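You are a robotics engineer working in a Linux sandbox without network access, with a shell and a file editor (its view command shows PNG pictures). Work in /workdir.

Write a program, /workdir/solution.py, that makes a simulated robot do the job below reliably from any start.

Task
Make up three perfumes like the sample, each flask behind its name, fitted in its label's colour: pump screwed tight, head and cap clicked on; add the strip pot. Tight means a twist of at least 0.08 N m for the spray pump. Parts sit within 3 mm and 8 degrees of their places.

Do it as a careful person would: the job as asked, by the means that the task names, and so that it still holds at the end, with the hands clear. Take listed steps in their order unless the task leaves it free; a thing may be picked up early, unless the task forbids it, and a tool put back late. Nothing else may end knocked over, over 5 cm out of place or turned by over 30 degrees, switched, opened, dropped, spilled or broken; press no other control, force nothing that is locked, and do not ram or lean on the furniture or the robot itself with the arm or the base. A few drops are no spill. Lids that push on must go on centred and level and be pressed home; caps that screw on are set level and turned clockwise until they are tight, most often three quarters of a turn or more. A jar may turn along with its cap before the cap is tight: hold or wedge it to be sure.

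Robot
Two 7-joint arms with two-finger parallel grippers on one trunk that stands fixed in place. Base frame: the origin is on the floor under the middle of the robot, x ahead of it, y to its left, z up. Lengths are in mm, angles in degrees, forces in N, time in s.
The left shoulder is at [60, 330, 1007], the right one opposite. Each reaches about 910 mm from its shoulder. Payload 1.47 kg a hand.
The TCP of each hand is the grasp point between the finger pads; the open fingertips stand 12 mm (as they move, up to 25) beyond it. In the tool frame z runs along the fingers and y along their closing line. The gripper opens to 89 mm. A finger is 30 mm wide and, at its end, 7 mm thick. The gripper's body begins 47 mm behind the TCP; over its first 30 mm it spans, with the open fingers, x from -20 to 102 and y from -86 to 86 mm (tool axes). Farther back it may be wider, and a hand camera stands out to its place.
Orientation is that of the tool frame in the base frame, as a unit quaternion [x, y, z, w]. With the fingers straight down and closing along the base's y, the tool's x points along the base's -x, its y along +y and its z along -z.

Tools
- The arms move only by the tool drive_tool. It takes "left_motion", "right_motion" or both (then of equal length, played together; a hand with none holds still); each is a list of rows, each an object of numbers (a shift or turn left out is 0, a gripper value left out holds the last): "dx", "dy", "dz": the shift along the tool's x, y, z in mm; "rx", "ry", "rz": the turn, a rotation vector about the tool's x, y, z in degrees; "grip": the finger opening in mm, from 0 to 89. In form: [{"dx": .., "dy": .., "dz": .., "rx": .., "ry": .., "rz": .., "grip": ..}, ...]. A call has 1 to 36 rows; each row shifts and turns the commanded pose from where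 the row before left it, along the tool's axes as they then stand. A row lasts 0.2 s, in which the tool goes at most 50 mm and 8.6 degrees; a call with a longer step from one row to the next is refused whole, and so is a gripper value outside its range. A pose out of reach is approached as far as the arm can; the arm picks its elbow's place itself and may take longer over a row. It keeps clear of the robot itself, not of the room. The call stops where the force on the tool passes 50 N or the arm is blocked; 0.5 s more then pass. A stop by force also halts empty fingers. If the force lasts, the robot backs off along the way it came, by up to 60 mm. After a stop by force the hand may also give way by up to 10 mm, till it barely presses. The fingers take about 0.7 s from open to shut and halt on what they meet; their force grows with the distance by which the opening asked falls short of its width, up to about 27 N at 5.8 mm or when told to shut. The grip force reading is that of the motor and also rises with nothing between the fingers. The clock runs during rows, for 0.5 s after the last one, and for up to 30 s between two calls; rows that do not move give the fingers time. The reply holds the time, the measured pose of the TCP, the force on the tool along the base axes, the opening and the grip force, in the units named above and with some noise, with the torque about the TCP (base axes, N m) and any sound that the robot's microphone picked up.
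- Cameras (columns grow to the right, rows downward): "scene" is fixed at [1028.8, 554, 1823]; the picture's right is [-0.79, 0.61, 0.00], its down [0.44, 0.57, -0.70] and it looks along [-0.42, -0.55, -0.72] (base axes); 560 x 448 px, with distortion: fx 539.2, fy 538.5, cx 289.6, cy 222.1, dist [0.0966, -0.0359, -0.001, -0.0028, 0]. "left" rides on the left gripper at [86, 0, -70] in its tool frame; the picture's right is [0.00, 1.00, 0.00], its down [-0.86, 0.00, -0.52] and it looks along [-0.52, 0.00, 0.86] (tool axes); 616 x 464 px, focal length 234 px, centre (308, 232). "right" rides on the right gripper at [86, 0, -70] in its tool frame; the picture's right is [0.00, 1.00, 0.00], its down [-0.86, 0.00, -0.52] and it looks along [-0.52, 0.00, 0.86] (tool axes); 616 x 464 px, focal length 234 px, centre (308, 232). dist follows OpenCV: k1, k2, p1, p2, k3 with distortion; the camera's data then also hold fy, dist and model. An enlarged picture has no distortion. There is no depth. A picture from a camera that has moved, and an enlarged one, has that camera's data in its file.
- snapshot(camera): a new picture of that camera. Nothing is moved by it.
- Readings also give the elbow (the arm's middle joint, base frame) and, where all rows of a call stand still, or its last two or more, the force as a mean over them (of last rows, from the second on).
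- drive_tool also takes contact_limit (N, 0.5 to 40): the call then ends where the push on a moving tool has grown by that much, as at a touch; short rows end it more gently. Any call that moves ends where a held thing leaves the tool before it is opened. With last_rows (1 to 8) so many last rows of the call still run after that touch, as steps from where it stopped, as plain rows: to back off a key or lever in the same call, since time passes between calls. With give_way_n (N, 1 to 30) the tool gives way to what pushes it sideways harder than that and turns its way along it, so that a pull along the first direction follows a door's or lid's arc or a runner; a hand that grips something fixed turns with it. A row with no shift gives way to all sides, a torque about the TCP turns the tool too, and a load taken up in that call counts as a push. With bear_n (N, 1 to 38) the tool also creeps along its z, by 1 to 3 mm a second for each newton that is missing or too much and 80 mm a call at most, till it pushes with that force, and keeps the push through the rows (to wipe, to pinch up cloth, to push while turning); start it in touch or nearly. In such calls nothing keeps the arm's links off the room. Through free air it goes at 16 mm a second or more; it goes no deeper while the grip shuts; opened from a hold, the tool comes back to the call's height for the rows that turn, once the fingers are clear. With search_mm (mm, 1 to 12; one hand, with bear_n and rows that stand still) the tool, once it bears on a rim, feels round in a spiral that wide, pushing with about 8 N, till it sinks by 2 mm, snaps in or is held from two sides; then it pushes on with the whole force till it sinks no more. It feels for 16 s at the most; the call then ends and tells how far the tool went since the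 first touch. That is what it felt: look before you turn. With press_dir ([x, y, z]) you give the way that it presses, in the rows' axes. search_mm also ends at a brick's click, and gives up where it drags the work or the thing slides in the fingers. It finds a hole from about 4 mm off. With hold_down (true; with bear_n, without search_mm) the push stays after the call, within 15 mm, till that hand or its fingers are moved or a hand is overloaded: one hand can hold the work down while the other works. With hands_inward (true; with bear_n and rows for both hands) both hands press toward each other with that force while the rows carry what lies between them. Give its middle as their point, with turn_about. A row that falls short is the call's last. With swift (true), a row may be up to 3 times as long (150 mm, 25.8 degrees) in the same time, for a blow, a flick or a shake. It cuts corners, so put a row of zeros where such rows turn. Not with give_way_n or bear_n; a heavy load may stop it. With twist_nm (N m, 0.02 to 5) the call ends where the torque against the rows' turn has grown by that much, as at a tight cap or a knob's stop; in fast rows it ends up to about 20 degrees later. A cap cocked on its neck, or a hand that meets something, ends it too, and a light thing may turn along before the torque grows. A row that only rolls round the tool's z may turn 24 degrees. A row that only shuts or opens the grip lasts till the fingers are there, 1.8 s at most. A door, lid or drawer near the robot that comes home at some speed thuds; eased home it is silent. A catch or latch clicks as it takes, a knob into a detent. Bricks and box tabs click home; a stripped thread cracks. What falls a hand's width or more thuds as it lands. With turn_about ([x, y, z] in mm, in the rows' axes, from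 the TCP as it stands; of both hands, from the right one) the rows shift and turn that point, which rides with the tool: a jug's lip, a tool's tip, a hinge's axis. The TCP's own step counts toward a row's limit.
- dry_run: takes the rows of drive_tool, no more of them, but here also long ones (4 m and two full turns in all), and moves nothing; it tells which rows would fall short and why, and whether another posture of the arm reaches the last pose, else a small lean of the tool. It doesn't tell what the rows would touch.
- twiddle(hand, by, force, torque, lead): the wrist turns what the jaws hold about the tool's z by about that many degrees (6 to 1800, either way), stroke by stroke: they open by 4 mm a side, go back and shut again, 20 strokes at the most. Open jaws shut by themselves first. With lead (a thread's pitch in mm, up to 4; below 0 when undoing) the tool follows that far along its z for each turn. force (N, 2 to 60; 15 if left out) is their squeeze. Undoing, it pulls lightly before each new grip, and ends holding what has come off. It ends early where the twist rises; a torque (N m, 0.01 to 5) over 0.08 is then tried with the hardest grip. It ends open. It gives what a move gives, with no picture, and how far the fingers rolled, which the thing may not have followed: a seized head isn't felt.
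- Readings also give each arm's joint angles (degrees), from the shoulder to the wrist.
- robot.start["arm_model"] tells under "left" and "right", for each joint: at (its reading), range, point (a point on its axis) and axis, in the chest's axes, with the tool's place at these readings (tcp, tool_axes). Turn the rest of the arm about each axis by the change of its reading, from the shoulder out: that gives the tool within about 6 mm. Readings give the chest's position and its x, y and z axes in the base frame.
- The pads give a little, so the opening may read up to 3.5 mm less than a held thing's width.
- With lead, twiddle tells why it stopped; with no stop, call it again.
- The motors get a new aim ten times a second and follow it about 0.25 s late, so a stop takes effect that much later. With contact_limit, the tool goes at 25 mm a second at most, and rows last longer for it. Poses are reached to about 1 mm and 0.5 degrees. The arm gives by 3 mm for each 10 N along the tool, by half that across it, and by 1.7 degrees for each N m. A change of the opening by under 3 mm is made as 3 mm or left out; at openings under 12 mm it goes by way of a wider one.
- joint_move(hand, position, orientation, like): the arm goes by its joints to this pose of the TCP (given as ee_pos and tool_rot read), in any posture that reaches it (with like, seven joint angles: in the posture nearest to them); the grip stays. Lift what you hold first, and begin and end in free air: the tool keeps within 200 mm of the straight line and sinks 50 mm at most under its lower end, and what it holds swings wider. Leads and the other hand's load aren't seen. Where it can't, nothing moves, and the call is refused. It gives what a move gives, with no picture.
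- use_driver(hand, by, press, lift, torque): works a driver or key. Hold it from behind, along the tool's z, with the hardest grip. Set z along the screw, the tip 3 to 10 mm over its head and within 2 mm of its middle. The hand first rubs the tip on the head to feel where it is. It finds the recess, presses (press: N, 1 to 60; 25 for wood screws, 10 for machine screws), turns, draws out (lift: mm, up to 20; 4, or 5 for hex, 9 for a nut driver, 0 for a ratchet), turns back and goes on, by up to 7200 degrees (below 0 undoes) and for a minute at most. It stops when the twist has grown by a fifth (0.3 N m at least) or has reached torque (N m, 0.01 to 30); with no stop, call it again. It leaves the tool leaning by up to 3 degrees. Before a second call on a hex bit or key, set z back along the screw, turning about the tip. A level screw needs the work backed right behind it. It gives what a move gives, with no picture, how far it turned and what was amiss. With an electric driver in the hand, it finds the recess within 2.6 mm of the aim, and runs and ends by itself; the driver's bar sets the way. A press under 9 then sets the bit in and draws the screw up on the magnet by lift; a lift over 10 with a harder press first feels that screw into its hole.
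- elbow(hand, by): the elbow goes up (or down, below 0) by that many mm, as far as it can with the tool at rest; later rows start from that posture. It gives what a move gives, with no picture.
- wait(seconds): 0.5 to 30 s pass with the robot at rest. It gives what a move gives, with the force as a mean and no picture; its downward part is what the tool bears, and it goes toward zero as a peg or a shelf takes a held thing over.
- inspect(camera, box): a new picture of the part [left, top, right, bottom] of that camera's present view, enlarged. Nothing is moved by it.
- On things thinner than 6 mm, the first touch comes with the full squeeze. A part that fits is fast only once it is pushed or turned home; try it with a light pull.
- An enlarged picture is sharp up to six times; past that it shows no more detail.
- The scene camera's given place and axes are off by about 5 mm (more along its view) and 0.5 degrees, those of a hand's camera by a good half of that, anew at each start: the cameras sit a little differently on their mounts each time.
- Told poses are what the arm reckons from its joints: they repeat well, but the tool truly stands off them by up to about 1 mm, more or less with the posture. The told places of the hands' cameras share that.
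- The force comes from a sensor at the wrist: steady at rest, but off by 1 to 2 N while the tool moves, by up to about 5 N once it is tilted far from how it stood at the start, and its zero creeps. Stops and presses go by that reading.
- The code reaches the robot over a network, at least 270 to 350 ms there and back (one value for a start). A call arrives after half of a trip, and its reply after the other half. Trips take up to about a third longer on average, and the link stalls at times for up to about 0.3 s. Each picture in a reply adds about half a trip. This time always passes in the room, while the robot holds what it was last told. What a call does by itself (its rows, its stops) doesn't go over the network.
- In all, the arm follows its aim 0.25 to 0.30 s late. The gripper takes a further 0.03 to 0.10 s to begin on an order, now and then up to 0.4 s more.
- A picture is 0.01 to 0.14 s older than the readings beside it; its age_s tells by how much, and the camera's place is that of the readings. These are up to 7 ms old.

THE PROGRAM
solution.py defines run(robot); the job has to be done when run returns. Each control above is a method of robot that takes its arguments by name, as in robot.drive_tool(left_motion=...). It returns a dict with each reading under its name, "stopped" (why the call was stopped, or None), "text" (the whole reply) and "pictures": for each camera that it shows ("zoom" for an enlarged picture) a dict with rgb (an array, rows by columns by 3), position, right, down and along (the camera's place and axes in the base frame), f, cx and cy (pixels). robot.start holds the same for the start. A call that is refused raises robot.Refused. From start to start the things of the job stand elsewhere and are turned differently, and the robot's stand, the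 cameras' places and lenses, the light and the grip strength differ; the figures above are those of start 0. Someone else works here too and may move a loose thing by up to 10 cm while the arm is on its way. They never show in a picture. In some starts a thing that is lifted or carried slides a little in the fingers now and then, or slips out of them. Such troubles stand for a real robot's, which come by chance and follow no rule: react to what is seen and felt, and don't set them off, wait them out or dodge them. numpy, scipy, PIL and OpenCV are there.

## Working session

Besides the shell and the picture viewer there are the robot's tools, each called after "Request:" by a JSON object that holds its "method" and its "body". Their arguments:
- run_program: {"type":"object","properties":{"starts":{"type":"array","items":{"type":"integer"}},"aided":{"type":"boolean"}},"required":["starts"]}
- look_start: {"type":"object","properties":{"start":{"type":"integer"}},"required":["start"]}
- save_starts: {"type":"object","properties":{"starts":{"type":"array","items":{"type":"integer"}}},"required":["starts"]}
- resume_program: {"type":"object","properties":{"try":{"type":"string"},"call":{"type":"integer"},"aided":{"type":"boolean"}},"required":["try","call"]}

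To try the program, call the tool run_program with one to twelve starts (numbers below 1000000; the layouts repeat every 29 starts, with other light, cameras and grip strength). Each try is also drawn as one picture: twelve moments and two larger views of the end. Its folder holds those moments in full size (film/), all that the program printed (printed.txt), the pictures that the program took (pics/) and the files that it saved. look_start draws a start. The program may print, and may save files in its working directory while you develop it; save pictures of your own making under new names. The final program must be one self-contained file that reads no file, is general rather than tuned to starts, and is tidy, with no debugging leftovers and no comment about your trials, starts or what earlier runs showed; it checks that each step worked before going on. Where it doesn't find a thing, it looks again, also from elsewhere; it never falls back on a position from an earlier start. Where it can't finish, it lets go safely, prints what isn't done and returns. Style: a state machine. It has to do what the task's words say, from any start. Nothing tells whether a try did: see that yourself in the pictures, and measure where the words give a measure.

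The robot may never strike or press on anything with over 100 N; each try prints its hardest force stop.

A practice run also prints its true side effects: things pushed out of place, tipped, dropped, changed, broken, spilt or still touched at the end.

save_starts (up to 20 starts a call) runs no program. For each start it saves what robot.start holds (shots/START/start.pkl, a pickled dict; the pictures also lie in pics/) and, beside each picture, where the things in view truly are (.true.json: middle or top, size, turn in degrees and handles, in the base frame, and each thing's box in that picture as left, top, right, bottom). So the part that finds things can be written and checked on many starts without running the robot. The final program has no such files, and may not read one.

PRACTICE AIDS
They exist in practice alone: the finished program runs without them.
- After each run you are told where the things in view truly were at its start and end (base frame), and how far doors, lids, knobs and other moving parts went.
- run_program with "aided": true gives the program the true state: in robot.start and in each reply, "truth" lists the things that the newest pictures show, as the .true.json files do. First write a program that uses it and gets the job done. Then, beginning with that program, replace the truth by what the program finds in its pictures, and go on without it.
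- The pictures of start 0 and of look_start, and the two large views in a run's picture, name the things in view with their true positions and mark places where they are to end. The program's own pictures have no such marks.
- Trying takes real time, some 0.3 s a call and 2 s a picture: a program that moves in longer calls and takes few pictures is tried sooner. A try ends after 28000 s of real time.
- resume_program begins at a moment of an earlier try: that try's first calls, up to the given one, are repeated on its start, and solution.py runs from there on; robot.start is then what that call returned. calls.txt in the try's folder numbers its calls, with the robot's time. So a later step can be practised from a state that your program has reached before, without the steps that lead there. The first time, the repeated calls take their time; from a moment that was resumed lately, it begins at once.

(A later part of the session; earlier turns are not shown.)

View /workdir/v/m.png

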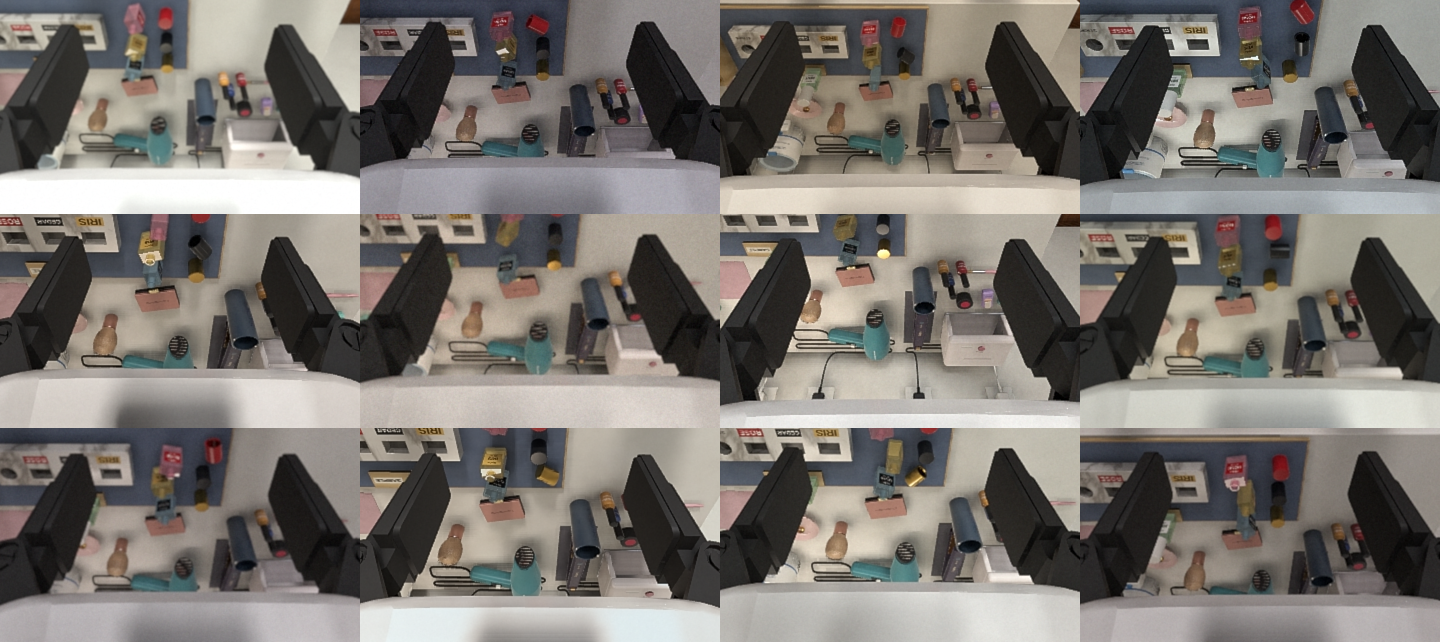

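```bash
cd /workdir/dev; cat > lib0.py <<'E'
import math, time, json, pickle
import numpy as np
from scipy.spatial.transform import Rotation as Rot

def rotv(v):
    return Rot.from_rotvec(np.asarray(v, float), degrees=True).as_matrix()
def tool(psi=0.0, th=0.0):
    return rotv([0,0,psi]) @ rotv([0,-th,0]) @ np.diag([1.0,-1.0,-1.0])
CAM = np.array([86.0,0,-70]); ALONG=np.array([-0.517,0,0.856]); DN=np.array([-0.856,0,-0.517])
def tip(w): return 12+math.sqrt(55**2-(w/2-9)**2)-42.04

class Bot:
    def __init__(s, robot):
        s.r = robot; s.last = robot.start; s.log=[]; s.truth={}; s.v=False
        s.note(robot.start)
    def note(s, r):
        for t in r.get('truth',[]) if isinstance(r.get('truth'),list) else r.get('truth',{}).get('things',[]):
            s.truth.setdefault(t['name'],[])
            s.truth[t['name']]=[u for u in s.truth[t['name']] if np.linalg.norm(np.subtract(u['centre'],t['centre']))>8]+[t]
    def pose(s, h):
        return np.array(s.last[h+'_ee_pos'], float), Rot.from_quat(s.last[h+'_tool_rot']).as_matrix()
    def rows(s, p0, R0, p1, R1, step=40, turn=8.0, spin=None):
        rv = Rot.from_matrix(R0.T @ R1).as_rotvec(degrees=True)
        n = max(1, math.ceil(np.linalg.norm(p1-p0)/step), math.ceil(np.linalg.norm(rv)/turn))
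        out = []
        for k in range(n):
            d = (R0 @ rotv(rv*k/n)).T @ ((p1-p0)/n)
            out.append(dict(dx=float(d[0]), dy=float(d[1]), dz=float(d[2]), rx=float(rv[0]/n), ry=float(rv[1]/n), rz=float(rv[2]/n)))
        return out
    def drive(s, h, rows, **kw):
        s.last = s.r.drive_tool(**{h+'_motion': rows}, **kw)
        return s.last
    def show(s,h,tag=''):
        L=s.last; p,R=s.pose(h)
        extra=[l for l in L['text'].split('\n') if not l.startswith(('left','right','chest','time_s'))]
        print(tag,h[0],p,'F',L[h+'_contact_force'],'M',L[h+'_moment'],'w',L[h+'_opening'],L[h+'_grip_force'],'t',L['time_s'],*extra)
    def unwind(s):
        s.last=s.r.drive_tool(left_motion=[dict(rz=-20.0)]*9,right_motion=[dict(rz=20.0)]*9)
    def move(s, h, p, R=None, step=40, turn=8.0, grip=None, **kw):
        p0, R0 = s.pose(h)
        if R is None: R = R0
        p = np.asarray(p, float)
        rows = s.rows(p0, R0, p, R, step, turn)
        if grip is not None: rows[0]['grip'] = grip
        for i in range(0, len(rows), 36):
            s.drive(h, rows[i:i+36], **kw)
            if s.last['stopped']: break
        q, Q = s.pose(h)
        e=Rot.from_matrix(Q@R.T).as_rotvec(degrees=True)
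        if s.v or (not kw and (s.last['stopped'] or np.linalg.norm(q-p)>3 or np.linalg.norm(e)>1.5)):
            print('move', h, np.round(p,1), 'err', np.round(q-p,1), np.round(e,1), 'F', s.last[h+'_contact_force'], s.last['stopped'], s.last[h+'_joint angles'])
        return s.last
    def grip(s,h,w):
        return s.drive(h,[dict(grip=float(w))])
    def keep(s,h,r,key,tag):
        s.note(r)
        s.log.append(dict(tag=tag,hand=h,pic=r['pictures'][key],truth=r.get('truth'),read={k:v for k,v in s.last.items() if k not in('pictures','text','truth','arm_model')}))
        return r
    def snap(s,h,tag=''):
        return s.keep(h,s.r.snapshot(camera=h),h,tag)
    def box(s,h,box,tag=''):
        return s.keep(h,s.r.inspect(camera=h, box=box),'zoom',tag)
    def zoom(s, h, pt, k=4, tag=''):
        p, R = s.pose(h)
        c = p + R @ CAM
        v = R.T @ (np.asarray(pt,float) - c)
        z = v @ ALONG
        u = 308 + 234*v[1]/z; w = 232 + 234*(v @ DN)/z
        a, b = 308/k, 232/k
        u = min(max(u,a),616-a); w = min(max(w,b),464-b)
        return s.box(h,[int(u-a), int(w-b), int(u+a), int(w+b)],tag)
    def look(s,h,pt,dist,psi,th,up=0.0):
        R=tool(psi,th); d=ALONG-math.tan(math.radians(up))*DN; d/=np.linalg.norm(d)
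        s.move(h,np.asarray(pt,float)-R@(CAM+d*dist),R)
    def save(s):
        pickle.dump(dict(log=s.log,truth=s.truth),open('log.pkl','wb'))
E
cat > e2.py <<'E'
def run(robot):
    b = Bot(robot)
    print(type(robot.start['truth']))
    b.unwind()
    b.move('left',[540,230,1030],tool(0,31)); b.snap('left','wide')
    b.move('right',[540,-280,1030],tool(0,31)); b.snap('right','wide')
    S=np.array(b.truth['perfume stand'][0]['centre']); S[2]=790
    for h,sg in (('left',1),('right',-1)):
        for k,(psi,th,dist,up) in enumerate([(0,31,260,10),(-50*sg,31,250,10),(30*sg,31,250,10),(-110*sg,20,240,10),(-60*sg,10,220,10),(0,55,220,10),(-150*sg,31,240,10)]):
            b.look(h,S+[0,20*sg,0],dist,psi,th,up)
            b.r.wait(seconds=0.5)
            b.zoom(h,S,1.6,'stand')
        b.move(h,[S[0]-20,S[1]+sg*400,950],tool(0,31))
        b.snap(h,'fing')
        b.box(h,[100,250,310,408],'fing'); b.box(h,[306,250,516,408],'fing')
        for w in (60,30,0):
            b.grip(h,w); b.r.wait(seconds=0.5); b.box(h,[154,200,462,432],'fing')
        b.grip(h,89)
    b.move('left',[450,160,1100],tool(-90,90))
    b.move('right',[450,-20,1100],tool(0,0))
    b.move('right',[450,-20,1100],tool(90,0))
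    b.snap('left','other')
    b.save()
E
cat lib0.py e2.py > ../solution.py
```

```text
(no output)
```

Request:
{"method": "run_program", "body": {"starts": [6], "aided": true}}

```text
start 6: the program ran to its end; ended at 120 s after 79 calls; force stops 0; side effects: none; picture: runs/005_start6/film.png
truly, at the start (base frame, mm): iris flask middle [615.0, 140.0, 799.0], turned -75.0 degrees; cedar flask middle [685.0, 140.0, 799.0], turned -110.0 degrees; rose flask middle [545.0, 140.0, 799.0], turned -82.0 degrees; strip pot middle [516.0, -346.0, 809.0], turned 78.0 degrees; spray pump middle [684.0, -240.0, 805.0], turned -90.0 degrees; spray head middle [538.0, -305.0, 774.0], turned -90.0 degrees; flask cap middle [685.0, 218.0, 786.0], turned -90.0 degrees; spray pump middle [535.0, -266.0, 779.0], turned 84.0 degrees; spray head middle [588.0, -305.0, 774.0], turned -90.0 degrees; flask cap middle [615.0, 218.0, 786.0], turned -90.0 degrees; spray pump middle [631.0, -265.0, 779.0], turned 140.0 degrees; spray head middle [638.0, -305.0, 774.0], turned -90.0 degrees; flask cap middle [545.0, 218.0, 786.0], turned -90.0 degrees; perfume stand middle [593.0, -50.0, 779.0], turned -90.0 degrees; craft board middle [615.0, -50.0, 787.0], turned -90.0 degrees; sample spray middle [702.0, -18.0, 818.0], turned -90.0 degrees
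truly, at the end (base frame, mm): iris flask middle [615.0, 140.0, 799.0], turned -75.0 degrees; cedar flask middle [685.0, 140.0, 799.0], turned -110.0 degrees; rose flask middle [545.0, 140.0, 799.0], turned -82.0 degrees; strip pot middle [516.0, -346.0, 809.0], turned 78.0 degrees; spray pump middle [684.0, -240.0, 805.0], turned -90.0 degrees; spray head middle [538.0, -305.0, 774.0], turned -90.0 degrees; flask cap middle [685.0, 218.0, 786.0], turned -90.0 degrees; spray pump middle [535.0, -266.0, 779.0], turned 84.0 degrees; spray head middle [588.0, -305.0, 774.0], turned -90.0 degrees; flask cap middle [615.0, 218.0, 786.0], turned -90.0 degrees; spray pump middle [631.0, -265.0, 779.0], turned 140.0 degrees; spray head middle [638.0, -305.0, 774.0], turned -90.0 degrees; flask cap middle [545.0, 218.0, 786.0], turned -90.0 degrees; perfume stand middle [593.0, -50.0, 779.0], turned -90.0 degrees; craft board middle [615.0, -50.0, 787.0], turned -90.0 degrees; sample spray middle [702.0, -18.0, 818.0], turned -90.0 degrees
<class 'list'>
move left [661.2   9.4 922.2] err [-63.1 -13.8 -21.5] [-10.3  -2.7  49.9] F [-1.1, -0.5, 0.2] None [13.2, 73.2, 32.7, 20.9, -175.2, -74.0, 96.6]
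move right [ 661.2 -109.4  922.2] err [-55.5  12.1 -17.4] [  9.6  -2.4 -44.4] F [-0.1, 0.1, -0.2] None [6.4, 68.0, 6.3, 29.8, -147.8, -81.3, 76.2]
move right [ 450.  -20. 1100.] err [ 24.3 -90.5 -31.7] [ 0.1 -6.9  0.2] F [0.0, -0.4, 0.1] None [67.7, 47.1, -86.3, 69.2, -131.1, -94.6, 175.5]
move right [ 450.  -20. 1100.] err [  9.5 -39.9 -13.5] [  2.6  -2.2 -38.2] F [-0.5, 0.0, 0.2] None [37.7, 36.4, -8.7, 45.7, -175.0, -94.8, 159.7]
```

```bash
cd /workdir; python3 -c "
import pickle,numpy as np,cv2
from scipy.spatial.transform import Rotation as Rot
np.set_printoptions(precision=1,suppress=True)
L=pickle.load(open('runs/005_start6/log.pkl','rb'))['log']
for i,e in enumerate(L):
    h=e['hand']; r=e['read']; p=e['pic']; R=Rot.from_quat(r[h+'_tool_rot']).as_matrix()
    if e['tag']!='fing': print(i,e['tag'],h,r[h+'_ee_pos'],r[h+'_joint angles'],r[h+'_elbow'],R.T@(p['position']-r[h+'_ee_pos']))
ims=[L[i]['pic']['rgb'] for i in (0,1,2,3,10,12)]
cv2.imwrite('v/m.png',np.vstack([np.hstack(ims[r*3:r*3+3]) for r in range(2)])[...,::-1])
cv2.imwrite('v/m2.png',L[-1]['pic']['rgb'][...,::-1])
"
```

```text
0 wide left [540.4, 228.1, 1030.0] [34.8, -17.9, -19.9, 135.0, -24.0, 33.7, 30.8] [35.2, 369.0, 1301.2] [ 86.   -0.9 -69.6]
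1 wide right [539.8, -279.9, 1029.6] [13.6, -19.1, -6.5, 137.8, -10.8, 31.0, 14.5] [15.8, -346.8, 1301.1] [ 85.3   0.  -71.1]
2 stand left [510.2, -30.2, 941.4] [42.3, 9.2, 1.3, 118.3, -38.5, 35.1, 72.1] [132.1, 263.0, 1287.9] [ 86.3  -1.3 -69.9]
3 stand left [540.7, 31.6, 932.3] [16.5, 5.9, 14.8, 127.6, 26.4, 19.3, -42.3] [133.1, 294.1, 1293.1] [ 86.3  -1.3 -69.6]
4 stand left [523.4, -70.3, 932.0] [57.9, 25.6, -9.0, 94.2, -31.7, 58.8, 96.4] [159.1, 186.9, 1249.1] [ 86.3  -1.  -69.3]
5 stand left [611.4, 19.1, 935.1] [3.1, 35.7, 27.6, 79.2, 4.7, 66.7, -86.5] [267.0, 294.1, 1218.0] [ 86.   -1.1 -68.9]
6 stand left [577.1, -4.5, 922.1] [18.5, 24.4, 15.3, 95.8, -2.2, 51.5, -26.4] [214.1, 263.8, 1252.9] [ 86.2  -1.  -69.3]
7 stand left [480.1, -28.0, 862.2] [75.0, 16.5, -25.9, 128.5, -94.1, 33.7, 135.2] [114.9, 212.0, 1274.1] [ 85.    0.2 -69.7]
8 stand left [598.1, -4.4, 900.7] [13.2, 73.2, 32.7, 20.9, -175.2, -74.0, 96.6] [339.0, 235.2, 1050.0] [ 86.4  -0.7 -69.3]
15 stand right [510.8, -69.8, 941.4] [12.8, -2.1, 20.2, 133.0, -36.4, 27.1, 62.8] [93.0, -304.0, 1302.1] [ 85.7   0.7 -70.7]
16 stand right [541.3, -132.2, 932.5] [19.5, -1.3, 0.4, 133.9, 38.5, 25.0, -62.2] [103.0, -314.0, 1300.9] [ 85.9  -0.5 -70.5]
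17 stand right [523.4, -29.1, 931.0] [29.5, 12.7, 14.2, 112.6, -42.0, 53.6, 98.4] [153.0, -263.0, 1281.9] [ 85.6  -0.5 -70.8]
18 stand right [610.5, -119.9, 935.4] [-6.5, 27.8, 25.5, 89.6, 9.1, 66.3, -97.3] [240.1, -327.9, 1243.9] [ 85.4  -0.1 -70.8]
19 stand right [578.3, -95.4, 922.3] [6.8, 16.3, 17.0, 107.1, 2.0, 49.4, -38.3] [188.0, -299.2, 1273.9] [ 85.8  -0.2 -70.8]
20 stand right [478.4, -70.4, 861.5] [40.3, 4.4, -0.1, 142.3, -111.9, 34.6, 141.8] [117.0, -282.1, 1295.1] [ 86.   -0.5 -70.3]
21 stand right [605.7, -97.3, 904.8] [6.4, 68.0, 6.3, 29.8, -147.8, -81.3, 76.2] [348.9, -291.9, 1067.9] [ 84.8  -0.1 -70.7]
28 other left [450.6, 160.3, 1100.7] [-15.0, 23.8, 5.7, 116.1, -99.0, -94.5, 40.2] [222.1, 368.0, 1254.0] [ 86.   -1.  -69.6]
```

View /workdir/v/m.png

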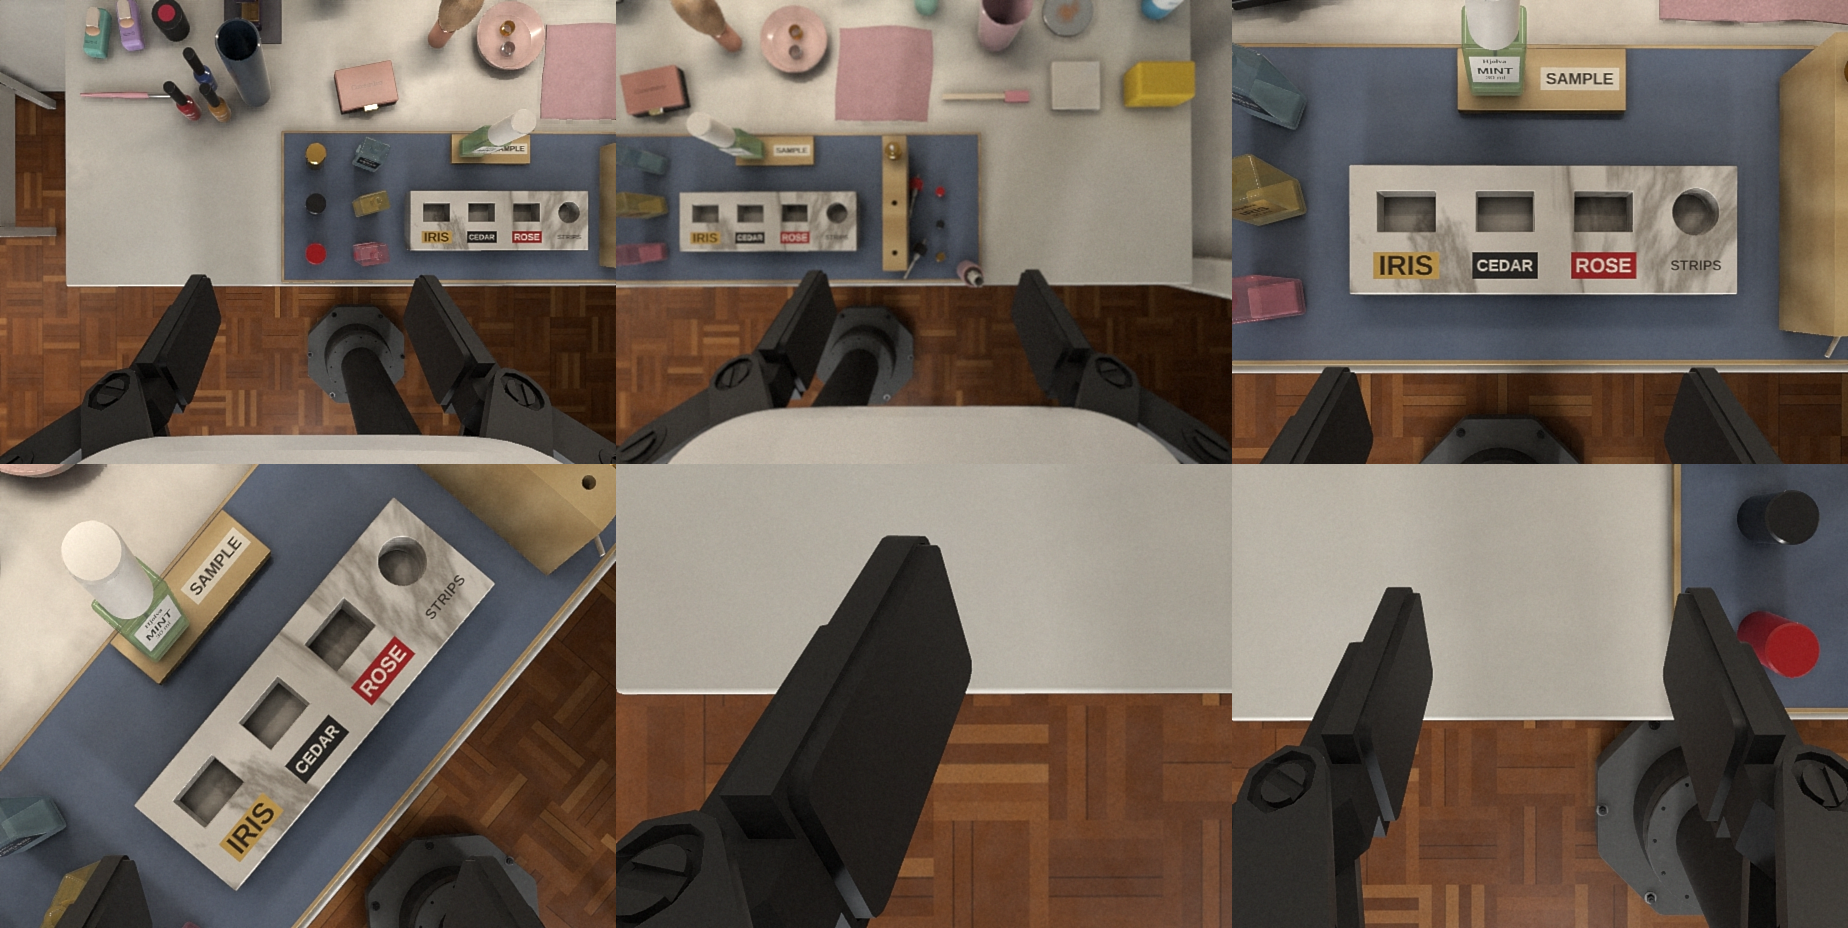

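View /workdir/v/m2.png

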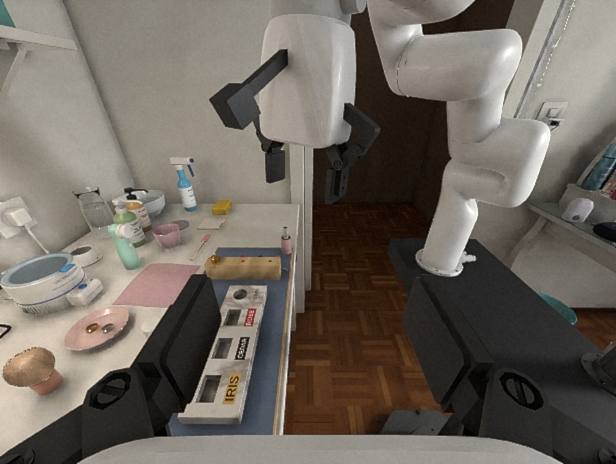

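```bash
cd /workdir/dev; cat > vis0.py <<'E'
import numpy as np, cv2, pickle, math
from scipy.spatial.transform import Rotation as Rot
from scipy.optimize import least_squares
from scipy.ndimage import map_coordinates
np.set_printoptions(precision=2,suppress=True,linewidth=160)
def rotv(v): return Rot.from_rotvec(np.asarray(v, float), degrees=True).as_matrix()
class View:
    def __init__(s,pic,mount=np.zeros(6)):
        s.rgb=pic['rgb']; s.p0=np.array(pic['position'],float); s.A0=np.array([pic['right'],pic['down'],pic['along']],float)
        u,_,vt=np.linalg.svd(s.A0); s.A0=u@vt
        s.f=pic['f']; s.c=np.array([pic['cx'],pic['cy']]); s.set(mount)
        s.img=cv2.GaussianBlur(s.rgb.astype(np.float32),(0,0),0.8)
    def set(s,m):
        s.p=s.p0+s.A0.T@m[:3]; s.A=rotv(m[3:]).T@s.A0
    def proj(s,P):
        q=(np.asarray(P,float)-s.p)@s.A.T
        return s.f*q[...,:2]/q[...,2:]+s.c-0.5
    def ray(s,uv):
        uv=np.asarray(uv,float); q=np.concatenate([(uv+0.5-s.c)/s.f,np.ones(uv.shape[:-1]+(1,))],-1)
        return q@s.A
    def onz(s,uv,z):
        d=s.ray(uv); return s.p+d*((z-s.p[2])/d[...,2:])
    def sample(s,uv):
        uv=uv.astype(np.float32); sh=uv.shape[:-1]; uv=uv.reshape(-1,2)
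        return np.stack([map_coordinates(s.img[...,k],[uv[:,1],uv[:,0]],order=1,mode='nearest') for k in range(3)],-1).reshape(sh+(3,))
    def plan(s,x0,x1,y0,y1,z,res):
        X,Y=np.meshgrid(np.arange(x1,x0,-res),np.arange(y1,y0,-res),indexing='ij')
        uv=s.proj(np.stack([X,Y,np.full_like(X,z)],-1)).astype(np.float32)
        return cv2.remap(s.rgb,uv[...,0],uv[...,1],cv2.INTER_CUBIC)
def edges(v,P,T,reach):
    a=v.proj(P); t=v.proj(P+T*0.1)-a; t/=np.linalg.norm(t,axis=1,keepdims=True); n=t[:,::-1]*[1,-1]
    o=np.arange(-reach-1,reach+1.01,0.5)
    pr=np.mean([v.sample(a[:,None]+n[:,None]*o[None,:,None]+k*t[:,None]) for k in(-1.5,0,1.5)],0)
    g=np.linalg.norm(pr[:,4:]-pr[:,:-4],axis=2); oo=o[2:-2]
    k=np.clip(g.argmax(1),1,g.shape[1]-2); i=np.arange(len(k))
    l,m,r=g[i,k-1],g[i,k],g[i,k+1]; off=oo[k]+0.5*np.clip(0.5*(l-r)/np.minimum(l-2*m+r,-1e-6),-1,1)
    ok=(m>15)&(a>3).all(1)&(a<np.array(v.rgb.shape[1::-1])-3).all(1)
    return a+n*off[:,None],n,ok
def rect(cx,cy,sx,sy,z,n=10):
    u=np.linspace(-.42,.42,n); o=np.ones(n); P=[];T=[]
    for s in(-.5,.5):
        P+=[np.c_[cx+s*sx*o,cy+u*sy,z*o],np.c_[cx+u*sx,cy+s*sy*o,z*o]]; T+=[np.c_[0*o,o,0*o],np.c_[o,0*o,0*o]]
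    return np.vstack(P),np.vstack(T)
E
cat > a1.py <<'E'
from vis0 import *
L=pickle.load(open('../runs/005_start6/log.pkl','rb'))['log']
v=View(L[2]['pic'])
src=np.float32([[1350-1232,166],[1737-1232,166],[1737-1232,293.5],[1350-1232,293.5]])-0.5
print(v.onz(src,790))
H=cv2.getPerspectiveTransform(src,np.float32([[0,0],[260,0],[260,86],[0,86]])*5+20)
im=cv2.warpPerspective(v.rgb,H,(1340,470),flags=cv2.INTER_CUBIC)
for k in range(0,261,10): cv2.line(im,(20+5*k,0),(20+5*k,18),(255,255,0)); cv2.putText(im,str(130-k),(8+5*k,465),0,.35,(255,255,0))
for k in range(-40,41,10): y=20+5*(43-k); cv2.line(im,(0,y),(18,y),(255,255,0)); cv2.putText(im,str(k),(0,y-2),0,.35,(255,255,0))
cv2.imwrite('../v/m.png',im[...,::-1])
E
python3 a1.py
```

```text
[[ 638.88   80.84  790.  ]
 [ 638.47 -183.87  790.  ]
 [ 551.16 -183.72  790.  ]
 [ 551.81   81.11  790.  ]]
```

View /workdir/v/m.png

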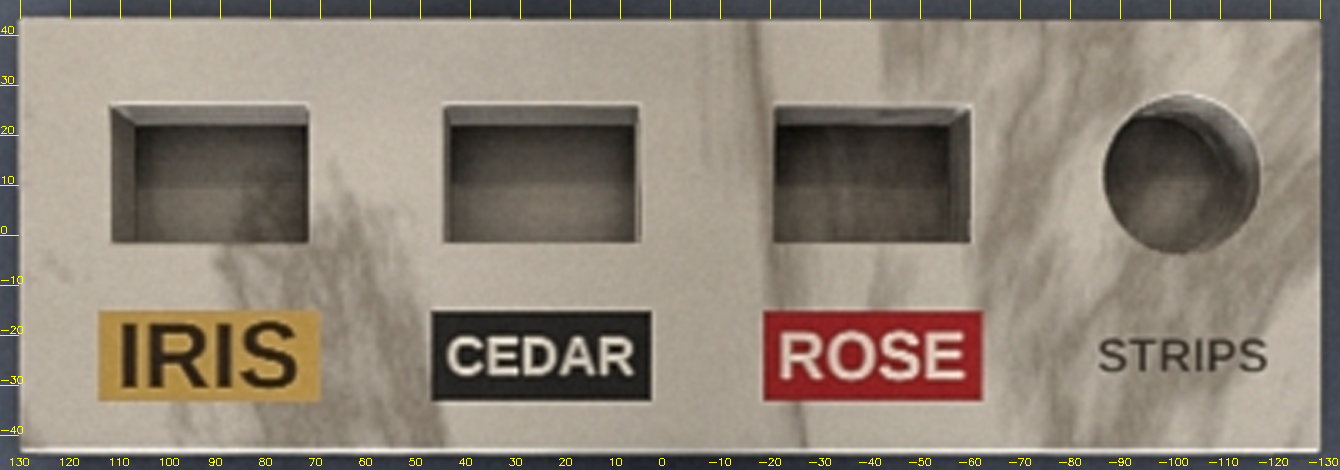

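```bash
cd /workdir/dev; cat > a2.py <<'E'
from vis0 import *
import sys
L=pickle.load(open('../runs/005_start6/log.pkl','rb'))['log']
G0=np.array([92,25.5,-41,12.5,27.5,39.5,-24,18,44,-102,15.7,86,260])
def model(g):
    parts=[rect(0,0,g[11],g[12],0,25)]
    for y in g[:3]: parts+=[rect(g[3],y,g[4],g[5],0),rect(g[6],y,g[7],g[8],0)]
    a=np.linspace(0,2*np.pi,30,endpoint=False)
    parts.append((np.c_[g[3]+g[10]*np.cos(a),g[9]+g[10]*np.sin(a),0*a],np.c_[-np.sin(a),np.cos(a),0*a]))
    return np.vstack([p[0] for p in parts]),np.vstack([p[1] for p in parts])
def place(x,P,T):
    R=rotv([0,0,x[3]]); return P@R.T+x[:3],T@R.T
for hand,idx in (('left',[2,3,4,5,6,7,8]),('right',[15,16,17,18,19,20,21])):
  for mode in ('cam','tcp'):
    V=[View(L[i]['pic']) for i in idx]
    if mode=='tcp':
        for v,i in zip(V,idx):
            r=L[i]['read']; R=np.array([v.A0.T@[0,-0.856,-0.517],v.A0[0],v.A0.T@[0,-0.517,0.856]]).T
            v.p0=np.array(r[hand+'_ee_pos'])+R@[86,0,-70]
    # per-view pose of camera against a fixed stand
    S=np.array([592.5,-50,790,0.]); obs=[]; ms=[]
    for v in V:
        m=np.zeros(6)
        for reach in (12,6,3,2):
            v.set(m); P,T=place(S,*model(G0)); q,n,ok=edges(v,P,T,reach)
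            def res(m):
                v.set(m); return np.r_[((v.proj(P)-q)*n).sum(1)[ok],m*0.02]
            m=least_squares(res,m,loss='cauchy',f_scale=reach/6).x
        obs.append((q,n,ok)); ms.append(m)
    if mode=='cam': print(hand); print(np.array(ms))
    def res(x):
        m,S,g=x[:6],x[6:10],x[10:23]; P,T=place(S,*model(g)); out=[]
        for k,(v,(q,n,ok)) in enumerate(zip(V,obs)):
            d=x[23+6*k:29+6*k]; v.set(m+d)
            out+=[((v.proj(P)-q)*n).sum(1)[ok],d[:3]*1.5,d[3:]*10]
        return np.concatenate(out)
    x=np.r_[np.mean(ms,0),S,G0,np.zeros(6*len(V))]
    s=least_squares(res,x,loss='soft_l1',f_scale=0.4); x=s.x
    print(mode,'mount',x[:6],'stand',x[6:10],'\ngeo',x[10:23],'cost',s.cost,np.median(np.abs(s.fun)))
    print(np.abs(x[23:].reshape(-1,6)).mean(0))
E
python3 a2.py
```

```text
left
[[ 1.44  1.52  4.64  0.01 -0.4  -0.2 ]
 [-0.43 -0.95  3.69 -0.41 -0.15 -0.17]
 [ 1.4   1.09  4.56 -0.2  -0.41 -0.21]
 [-3.99 -0.56  3.77 -0.35  0.57  0.  ]
 [-1.07  0.97  3.46 -0.04 -0.03 -0.11]
 [ 0.41  1.93  4.77  0.22 -0.26 -0.26]
 [-3.45 -1.85  3.94 -0.56  0.4  -0.01]]
cam mount [-2.33  1.92  5.35  0.11  0.22 -0.19] stand [592.7  -49.81 789.11   0.1 ] 
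geo [  92.34   26.2   -40.12   12.05   27.12   39.36  -23.96   17.75   43.91 -102.27   15.71   86.46  260.56] cost 74.28263848801433 0.11944946904294909
[0.09 0.08 0.26 0.02 0.03 0.02]
tcp mount [-3.02  0.98  6.97  0.12  0.22 -0.18] stand [592.67 -49.86 791.58   0.09] 
geo [  90.89   25.79  -39.49   11.86   26.69   38.74  -23.59   17.47   43.22 -100.67   15.47   85.1   256.47] cost 75.88024444381448 0.12091555513119431
[0.27 0.21 0.34 0.02 0.03 0.02]
right
[[ 4.1  -0.11  0.65 -0.12 -0.76  0.16]
 [ 2.81  4.12  1.82  0.6  -0.43  0.28]
 [ 3.61 -0.51 -0.03 -0.07 -0.7   0.25]
 [ 0.42  4.59  1.47  0.62 -0.06  0.42]
 [ 2.07  4.17  1.28  0.62 -0.25  0.4 ]
 [ 3.55  2.39  0.56  0.32 -0.74  0.1 ]
 [ 0.46  4.92  0.71  0.59 -0.18  0.5 ]]
cam mount [ 0.29  1.55 -0.97  0.08 -0.06  0.4 ] stand [592.28 -50.16 792.5   -0.02] 
geo [  91.76   26.12  -39.71   11.94   26.68   38.91  -23.75   17.35   43.4  -101.5    15.44   86.11  258.89] cost 96.43331710185757 0.14271128224094273
[0.11 0.21 0.16 0.12 0.02 0.05]
tcp mount [ 0.06  2.45 -1.88  0.09 -0.05  0.38] stand [592.22 -50.01 792.13   0.01] 
geo [  92.13   26.23  -39.87   11.98   26.79   39.07  -23.85   17.42   43.57 -101.91   15.5    86.45  259.92] cost 96.44720772079845 0.14417466892937603
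[0.19 0.14 0.2  0.12 0.02 0.05]
```

```bash
cd /workdir
cd dev; cat > e3.py <<'E'
def run(robot):
    b = Bot(robot)
    b.unwind()
    P=np.array([604.5,42.])
    h='left'
    b.move(h,[615,140,900],tool(15,0),grip=60); b.zoom(h,[615,140,800],3,'flask')
    b.move(h,[615,140,824],step=20); b.grip(h,0); b.show(h,'gripped')
    b.move(h,[615,140,900],step=20); b.show(h,'lifted')
    b.move(h,[*P,870],tool(0,0)); b.move(h,[*P,852],tool(0,0));b.show(h,'over'); b.zoom(h,[*P,800],3,'flask')
    b.move(h,[*P,825],step=3,contact_limit=4); b.show(h,'down')
    b.grip(h,55); b.show(h,'open'); b.move(h,[*P,900],step=20); b.zoom(h,[*P,820],3,'flask')
    b.move(h,[500,300,1000],tool(0,0))
    h='right'
    b.move(h,[684,-240,900],tool(0,0),grip=45); b.zoom(h,[684,-240,825],4,'pump')
    b.move(h,[684,-240,842],step=20); b.move(h,[684,-240,842]); b.grip(h,0); b.show(h,'gripped')
    b.move(h,[684,-240,920],step=10); b.show(h,'lifted'); b.zoom(h,[684,-240,880],3,'pump')
    b.move(h,[*P,930],tool(0,0)); b.move(h,[*P,915],tool(0,0));b.show(h,'over'); b.zoom(h,[*P,860],3,'pump')
    b.move(h,[*P,875],step=3,contact_limit=2); b.show(h,'down')
    b.move(h,[*P,872],tool(0,0)); b.zoom(h,[*P,840],5,'pump')
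    b.move(h,[*P,845],step=1.5,contact_limit=3); b.show(h,'down')
    b.zoom(h,[*P,840],5,'pump')
    b.save()
E
cat lib0.py e3.py > ../solution.py
```

```text
(no output)
```

Request:
{"method": "run_program", "body": {"starts": [6], "aided": true}}

```text
start 6: the program ran to its end; ended at 52 s after 29 calls; force stops 0; side effects: pf pump gold is still touched; picture: runs/006_start6/film.png
truly, at the start (base frame, mm): iris flask middle [615.0, 140.0, 799.0], turned -75.0 degrees; cedar flask middle [685.0, 140.0, 799.0], turned -110.0 degrees; rose flask middle [545.0, 140.0, 799.0], turned -82.0 degrees; strip pot middle [516.0, -346.0, 809.0], turned 78.0 degrees; spray pump middle [684.0, -240.0, 805.0], turned -90.0 degrees; spray head middle [538.0, -305.0, 774.0], turned -90.0 degrees; flask cap middle [685.0, 218.0, 786.0], turned -90.0 degrees; spray pump middle [535.0, -266.0, 779.0], turned 84.0 degrees; spray head middle [588.0, -305.0, 774.0], turned -90.0 degrees; flask cap middle [615.0, 218.0, 786.0], turned -90.0 degrees; spray pump middle [631.0, -265.0, 779.0], turned 140.0 degrees; spray head middle [638.0, -305.0, 774.0], turned -90.0 degrees; flask cap middle [545.0, 218.0, 786.0], turned -90.0 degrees; perfume stand middle [593.0, -50.0, 779.0], turned -90.0 degrees; craft board middle [615.0, -50.0, 787.0], turned -90.0 degrees; sample spray middle [702.0, -18.0, 818.0], turned -90.0 degrees
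truly, at the end (base frame, mm): iris flask middle [604.0, 42.0, 807.0], turned -91.0 degrees; cedar flask middle [686.0, 140.0, 799.0], turned -110.0 degrees; rose flask middle [546.0, 140.0, 799.0], turned -82.0 degrees; strip pot middle [516.0, -346.0, 809.0], turned 78.0 degrees; spray pump middle [604.0, 42.0, 825.0], turned -90.0 degrees; spray head middle [538.0, -305.0, 774.0], turned -90.0 degrees; flask cap middle [686.0, 218.0, 786.0], turned -90.0 degrees; spray pump middle [536.0, -265.0, 779.0], turned 63.0 degrees; spray head middle [588.0, -305.0, 774.0], turned -90.0 degrees; flask cap middle [616.0, 218.0, 786.0], turned -90.0 degrees; spray pump middle [631.0, -265.0, 779.0], turned 79.0 degrees; spray head middle [638.0, -305.0, 774.0], turned -90.0 degrees; flask cap middle [546.0, 218.0, 786.0], turned -90.0 degrees; perfume stand middle [593.0, -50.0, 779.0], turned -90.0 degrees; sample spray middle [703.0, -18.0, 818.0], turned -90.0 degrees; craft board middle [615.0, -50.0, 787.0], turned -90.0 degrees
truly, parts that move: palette lid turns from 0 (shut) to 115 (open) degrees: -0 at the start, -0 to -0 on the way, -0 at the end
gripped l [615.3 139.1 823.2] F [-0.4, 0.2, 0.0] M [-0.05, -0.08, 0.0] w 38.0 28.1 t 10.6
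lifted l [615.5 140.6 899.6] F [0.0, 0.3, -0.7] M [-0.05, 0.0, 0.01] w 38.0 27.5 t 12.3
over l [604.   42.6 851.5] F [0.0, 0.1, -0.4] M [-0.02, 0.0, 0.0] w 38.0 27.8 t 14.9
down l [604.6  41.5 831.3] F [-0.3, 0.6, 0.3] M [-0.07, 0.0, -0.01] w 38.0 28.3 t 18.1 stopped in row 9 (left hand): the force on the tool changed by as much as was asked; the commanded pose now lies on the row's line, as far along as the tool got
open l [604.7  41.5 831.3] F [0.0, 0.5, 0.2] M [-0.07, 0.0, -0.01] w 55.2 0.1 t 19.4
gripped r [ 683.8 -240.3  841.9] F [-0.1, -0.2, 0.1] M [0.02, -0.01, 0.0] w 21.6 27.6 t 34.2
lifted r [ 683.9 -239.1  921.3] F [-0.1, -0.2, 0.0] M [0.02, -0.01, 0.0] w 21.6 28.2 t 36.7
over r [603.8  41.8 914. ] F [-0.3, -0.1, 0.0] M [0.01, -0.04, 0.0] w 21.6 27.1 t 42.3
down r [605.3  41.7 874.8] F [-0.3, -0.5, 0.2] M [0.07, -0.04, 0.0] w 21.6 27.7 t 46.5
down r [604.3  42.  861.2] F [-0.3, -0.1, 0.8] M [-0.01, -0.02, 0.01] w 21.6 28.0 t 51.0 stopped in row 11 (right hand): the force on the tool changed by as much as was asked; the commanded pose now lies on the row's line, as far along as the tool got
```

```bash
cd /workdir; cat > lg.py <<'E'
import sys,pickle,cv2,numpy as np
L=pickle.load(open(sys.argv[1]+'/log.pkl','rb'))['log']
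cols=int(sys.argv[2]); sc=float(sys.argv[3]); idx=[int(a) for a in sys.argv[4:]] or range(len(L))
ims=[]
for i in idx:
    im=cv2.copyMakeBorder(L[i]['pic']['rgb'],0,max(0,464-L[i]['pic']['rgb'].shape[0]),0,max(0,616-L[i]['pic']['rgb'].shape[1]),0)[:464,:616,::-1]
    im=cv2.resize(im,None,fx=sc,fy=sc,interpolation=cv2.INTER_AREA)
    ims.append(cv2.putText(im,f"{i} {L[i]['tag']}",(4,14),0,0.5,(0,255,255),1))
while len(ims)%cols: ims.append(np.zeros_like(ims[0]))
cv2.imwrite('v/m.png',np.vstack([np.hstack(ims[i:i+cols]) for i in range(0,len(ims),cols)]))
E
python3 lg.py runs/006_start6 4 0.75
```

```text
(no output)
```

View /workdir/v/m.png

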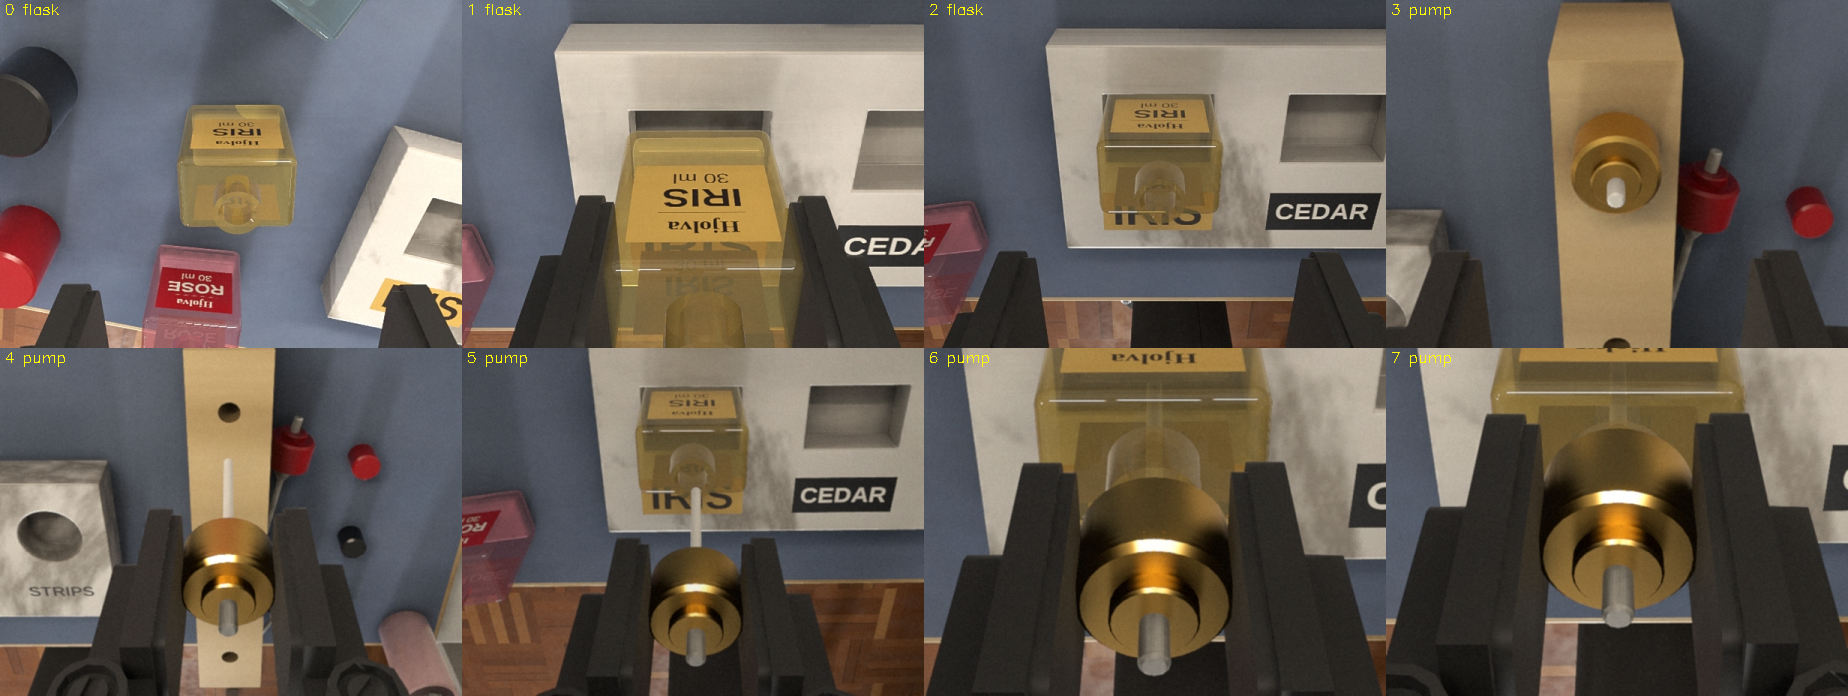

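```bash
cd /workdir/dev; cat > e4.py <<'E'
def run(robot):
    b = Bot(robot)
    P=np.array([604.3,42.])
    h='right'
    print(robot.dry_run(right_motion=[dict(dz=-50),dict(dx=100),dict(dx=100),dict(rz=100)]))
    for k in range(3):
        b.last=robot.twiddle(hand=h,by=720,force=15,torque=0.12,lead=2); b.show(h,'twiddle'); print(b.last[h+'_joint angles'], [k for k in b.last if not k.startswith(('left','right'))])
        b.zoom(h,[*P,840],5,'pump')
        print([t for t in b.log[-1]['truth'] if 'pump' in t['name'] and t['centre'][1]>0])
        if 'twist' in b.last['text'] or 'tight' in b.last['text']: break
    b.grip(h,40)
    p,R=b.pose(h); b.move(h,p+[0,0,60])
    b.move(h,[538,-305,920],tool(0,0),grip=30)
    b.move(h,[538,-305,820]);
    for k in range(3):
        b.last=robot.wait(seconds=0.5); b.show(h,'wait')
    for d in (0.3,0.3,0.3,0.3,-0.3,-0.3,-0.3,-0.3,-0.3):
        b.drive(h,[dict(dx=d)]); print(d,b.pose(h)[0],end=' ')
    b.zoom(h,[538,-305,774],5,'head')
    b.save()
E
cat lib0.py e4.py > ../solution.py
```

```text
(no output)
```

Request:
{"method": "resume_program", "body": {"try": "runs/006_start6", "call": 28, "aided": true}}

```text
start 6: the program ran to its end; ended at 156 s after 22 calls; force stops 0; side effects: none; picture: runs/007_start6/film.png
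truly, at the start (base frame, mm): iris flask middle [615.0, 140.0, 799.0], turned -75.0 degrees; cedar flask middle [685.0, 140.0, 799.0], turned -110.0 degrees; rose flask middle [545.0, 140.0, 799.0], turned -82.0 degrees; strip pot middle [516.0, -346.0, 809.0], turned 78.0 degrees; spray pump middle [684.0, -240.0, 805.0], turned -90.0 degrees; spray head middle [538.0, -305.0, 774.0], turned -90.0 degrees; flask cap middle [685.0, 218.0, 786.0], turned -90.0 degrees; spray pump middle [535.0, -266.0, 779.0], turned 84.0 degrees; spray head middle [588.0, -305.0, 774.0], turned -90.0 degrees; flask cap middle [615.0, 218.0, 786.0], turned -90.0 degrees; spray pump middle [631.0, -265.0, 779.0], turned 140.0 degrees; spray head middle [638.0, -305.0, 774.0], turned -90.0 degrees; flask cap middle [545.0, 218.0, 786.0], turned -90.0 degrees; perfume stand middle [593.0, -50.0, 779.0], turned -90.0 degrees; craft board middle [615.0, -50.0, 787.0], turned -90.0 degrees; sample spray middle [702.0, -18.0, 818.0], turned -90.0 degrees
truly, at the end (base frame, mm): iris flask middle [605.0, 42.0, 807.0], turned -88.0 degrees; cedar flask middle [686.0, 140.0, 799.0], turned -110.0 degrees; rose flask middle [546.0, 140.0, 799.0], turned -82.0 degrees; strip pot middle [516.0, -346.0, 809.0], turned 78.0 degrees; spray pump middle [605.0, 42.0, 819.0], turned -83.0 degrees; spray head middle [537.0, -305.0, 774.0], turned -90.0 degrees; flask cap middle [686.0, 218.0, 786.0], turned -90.0 degrees; spray pump middle [536.0, -265.0, 779.0], turned 63.0 degrees; spray head middle [587.0, -305.0, 774.0], turned -90.0 degrees; flask cap middle [616.0, 218.0, 786.0], turned -90.0 degrees; spray pump middle [631.0, -265.0, 779.0], turned 79.0 degrees; spray head middle [637.0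, -305.0, 774.0], turned -90.0 degrees; flask cap middle [546.0, 218.0, 786.0], turned -90.0 degrees; craft board middle [615.0, -50.0, 787.0], turned -90.0 degrees; right bench drawer middle [678.0, -442.0, 653.0], slid to 0.0 (shut 0.0, open 280.0); perfume stand middle [592.0, -50.0, 779.0], turned -90.0 degrees
truly, parts that move: palette lid turns from 0 (shut) to 115 (open) degrees: -0 at the start, -0 to -0 on the way, -0 at the end; right bench drawer slides from 0 (shut) to 280 (open) mm: 0 at the start, 0 to 0 on the way, 0 at the end
 [14.0, 14.0, 12.0], 'yaw': -90.0, 'tilt': 0, 'foot_top_z': [768.0, 780.0]}, {'name': 'flask cap', 'centre': [616.0, 218.0, 786.0], 'size': [29.0, 29.0, 36.0], 'yaw': -90.0, 'tilt': 0, 'foot_top_z': [768.0, 804.0]}, {'name': 'spray pump', 'centre': [631.0, -265.0, 779.0], 'size': [22.0, 22.0, 67.0], 'yaw': 79.0, 'tilt': 90, 'foot_top_z': [768.0, 790.0]}, {'name': 'spray head', 'centre': [638.0, -305.0, 774.0], 'size': [14.0, 14.0, 12.0], 'yaw': -90.0, 'tilt': 0, 'foot_top_z': [768.0, 780.0]}, {'name': 'flask cap', 'centre': [546.0, 218.0, 786.0], 'size': [29.0, 29.0, 36.0], 'yaw': -90.0, 'tilt': 0, 'foot_top_z': [768.0, 804.0]}, {'name': 'perfume stand', 'centre': [593.0, -50.0, 779.0], 'size': [260.0, 86.0, 22.0], 'yaw': -90.0, 'tilt': 0, 'foot_top_z': [768.0, 790.0]}, {'name': 'sample spray', 'centre': [703.0, -18.0, 818.0], 'size': [38.0, 29.0, 89.0], 'yaw': -90.0, 'tilt': 0, 'foot_top_z': [774.0, 863.0]}, {'name': 'craft board', 'centre': [615.0, -50.0, 787.0], 'size': [640.0, 235.0, 55.0], 'yaw': -90.0, 'tilt': 0, 'foot_top_z': [760.0, 815.0]}], 'pictures': {}}
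twiddle r [604.5  41.5 859.4] F [0.0, 0.1, -0.1] M [-0.02, 0.0, 0.0] w 32.8 0.0 t 98.9 fingers rolled: 720.0 strokes: 6
[31.6, 44.0, 4.0, 71.2, -2.5, 65.1, 36.2] ['stopped', 'text', 'time_s', 'chest position', 'chest axes', 'fingers rolled', 'strokes', 'truth', 'pictures']
[{'name': 'spray pump', 'centre': [604.0, 42.0, 821.0], 'size': [22.0, 22.0, 67.0], 'yaw': -90.0, 'tilt': 0, 'foot_top_z': [787.0, 854.0]}]
twiddle r [604.6  42.5 857.6] F [-0.2, -0.1, -0.2] M [0.01, -0.03, 0.01] w 33.1 0.1 t 134.4 fingers rolled: 344.0 strokes: 5 stopped: the twist at the wrist rose to the torque asked for
[25.6, 44.8, 13.5, 71.1, -10.3, 65.4, -13.5] ['stopped', 'text', 'time_s', 'chest position', 'chest axes', 'fingers rolled', 'strokes', 'truth', 'pictures']
[{'name': 'spray pump', 'centre': [605.0, 42.0, 819.0], 'size': [22.0, 22.0, 67.0], 'yaw': -83.0, 'tilt': 0, 'foot_top_z': [785.0, 852.0]}]
wait r [ 538.2 -304.8  820.1] F [-0.6, 0.3, 0.1] M [-0.05, -0.08, 0.02] w 30.4 0.0 t 143.4
wait r [ 538.2 -304.8  820. ] F [-0.5, 0.1, 0.0] M [-0.03, -0.07, 0.02] w 30.4 0.0 t 144.7
wait r [ 538.2 -304.8  820. ] F [-0.7, 0.2, 0.0] M [-0.04, -0.1, 0.02] w 30.4 0.0 t 146.1
0.3 [ 539.1 -305.2  819.9] 0.3 [ 539.1 -305.2  819.9] 0.3 [ 539.4 -304.   819.9] 0.3 [ 540.2 -304.3  820.1] -0.3 [ 540.2 -304.5  820. ] -0.3 [ 539.4 -304.2  820.2] -0.3 [ 539.4 -304.3  820.2] -0.3 [ 539.4 -304.3  820.2] -0.3 [ 538.1 -305.2  820. ]
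```

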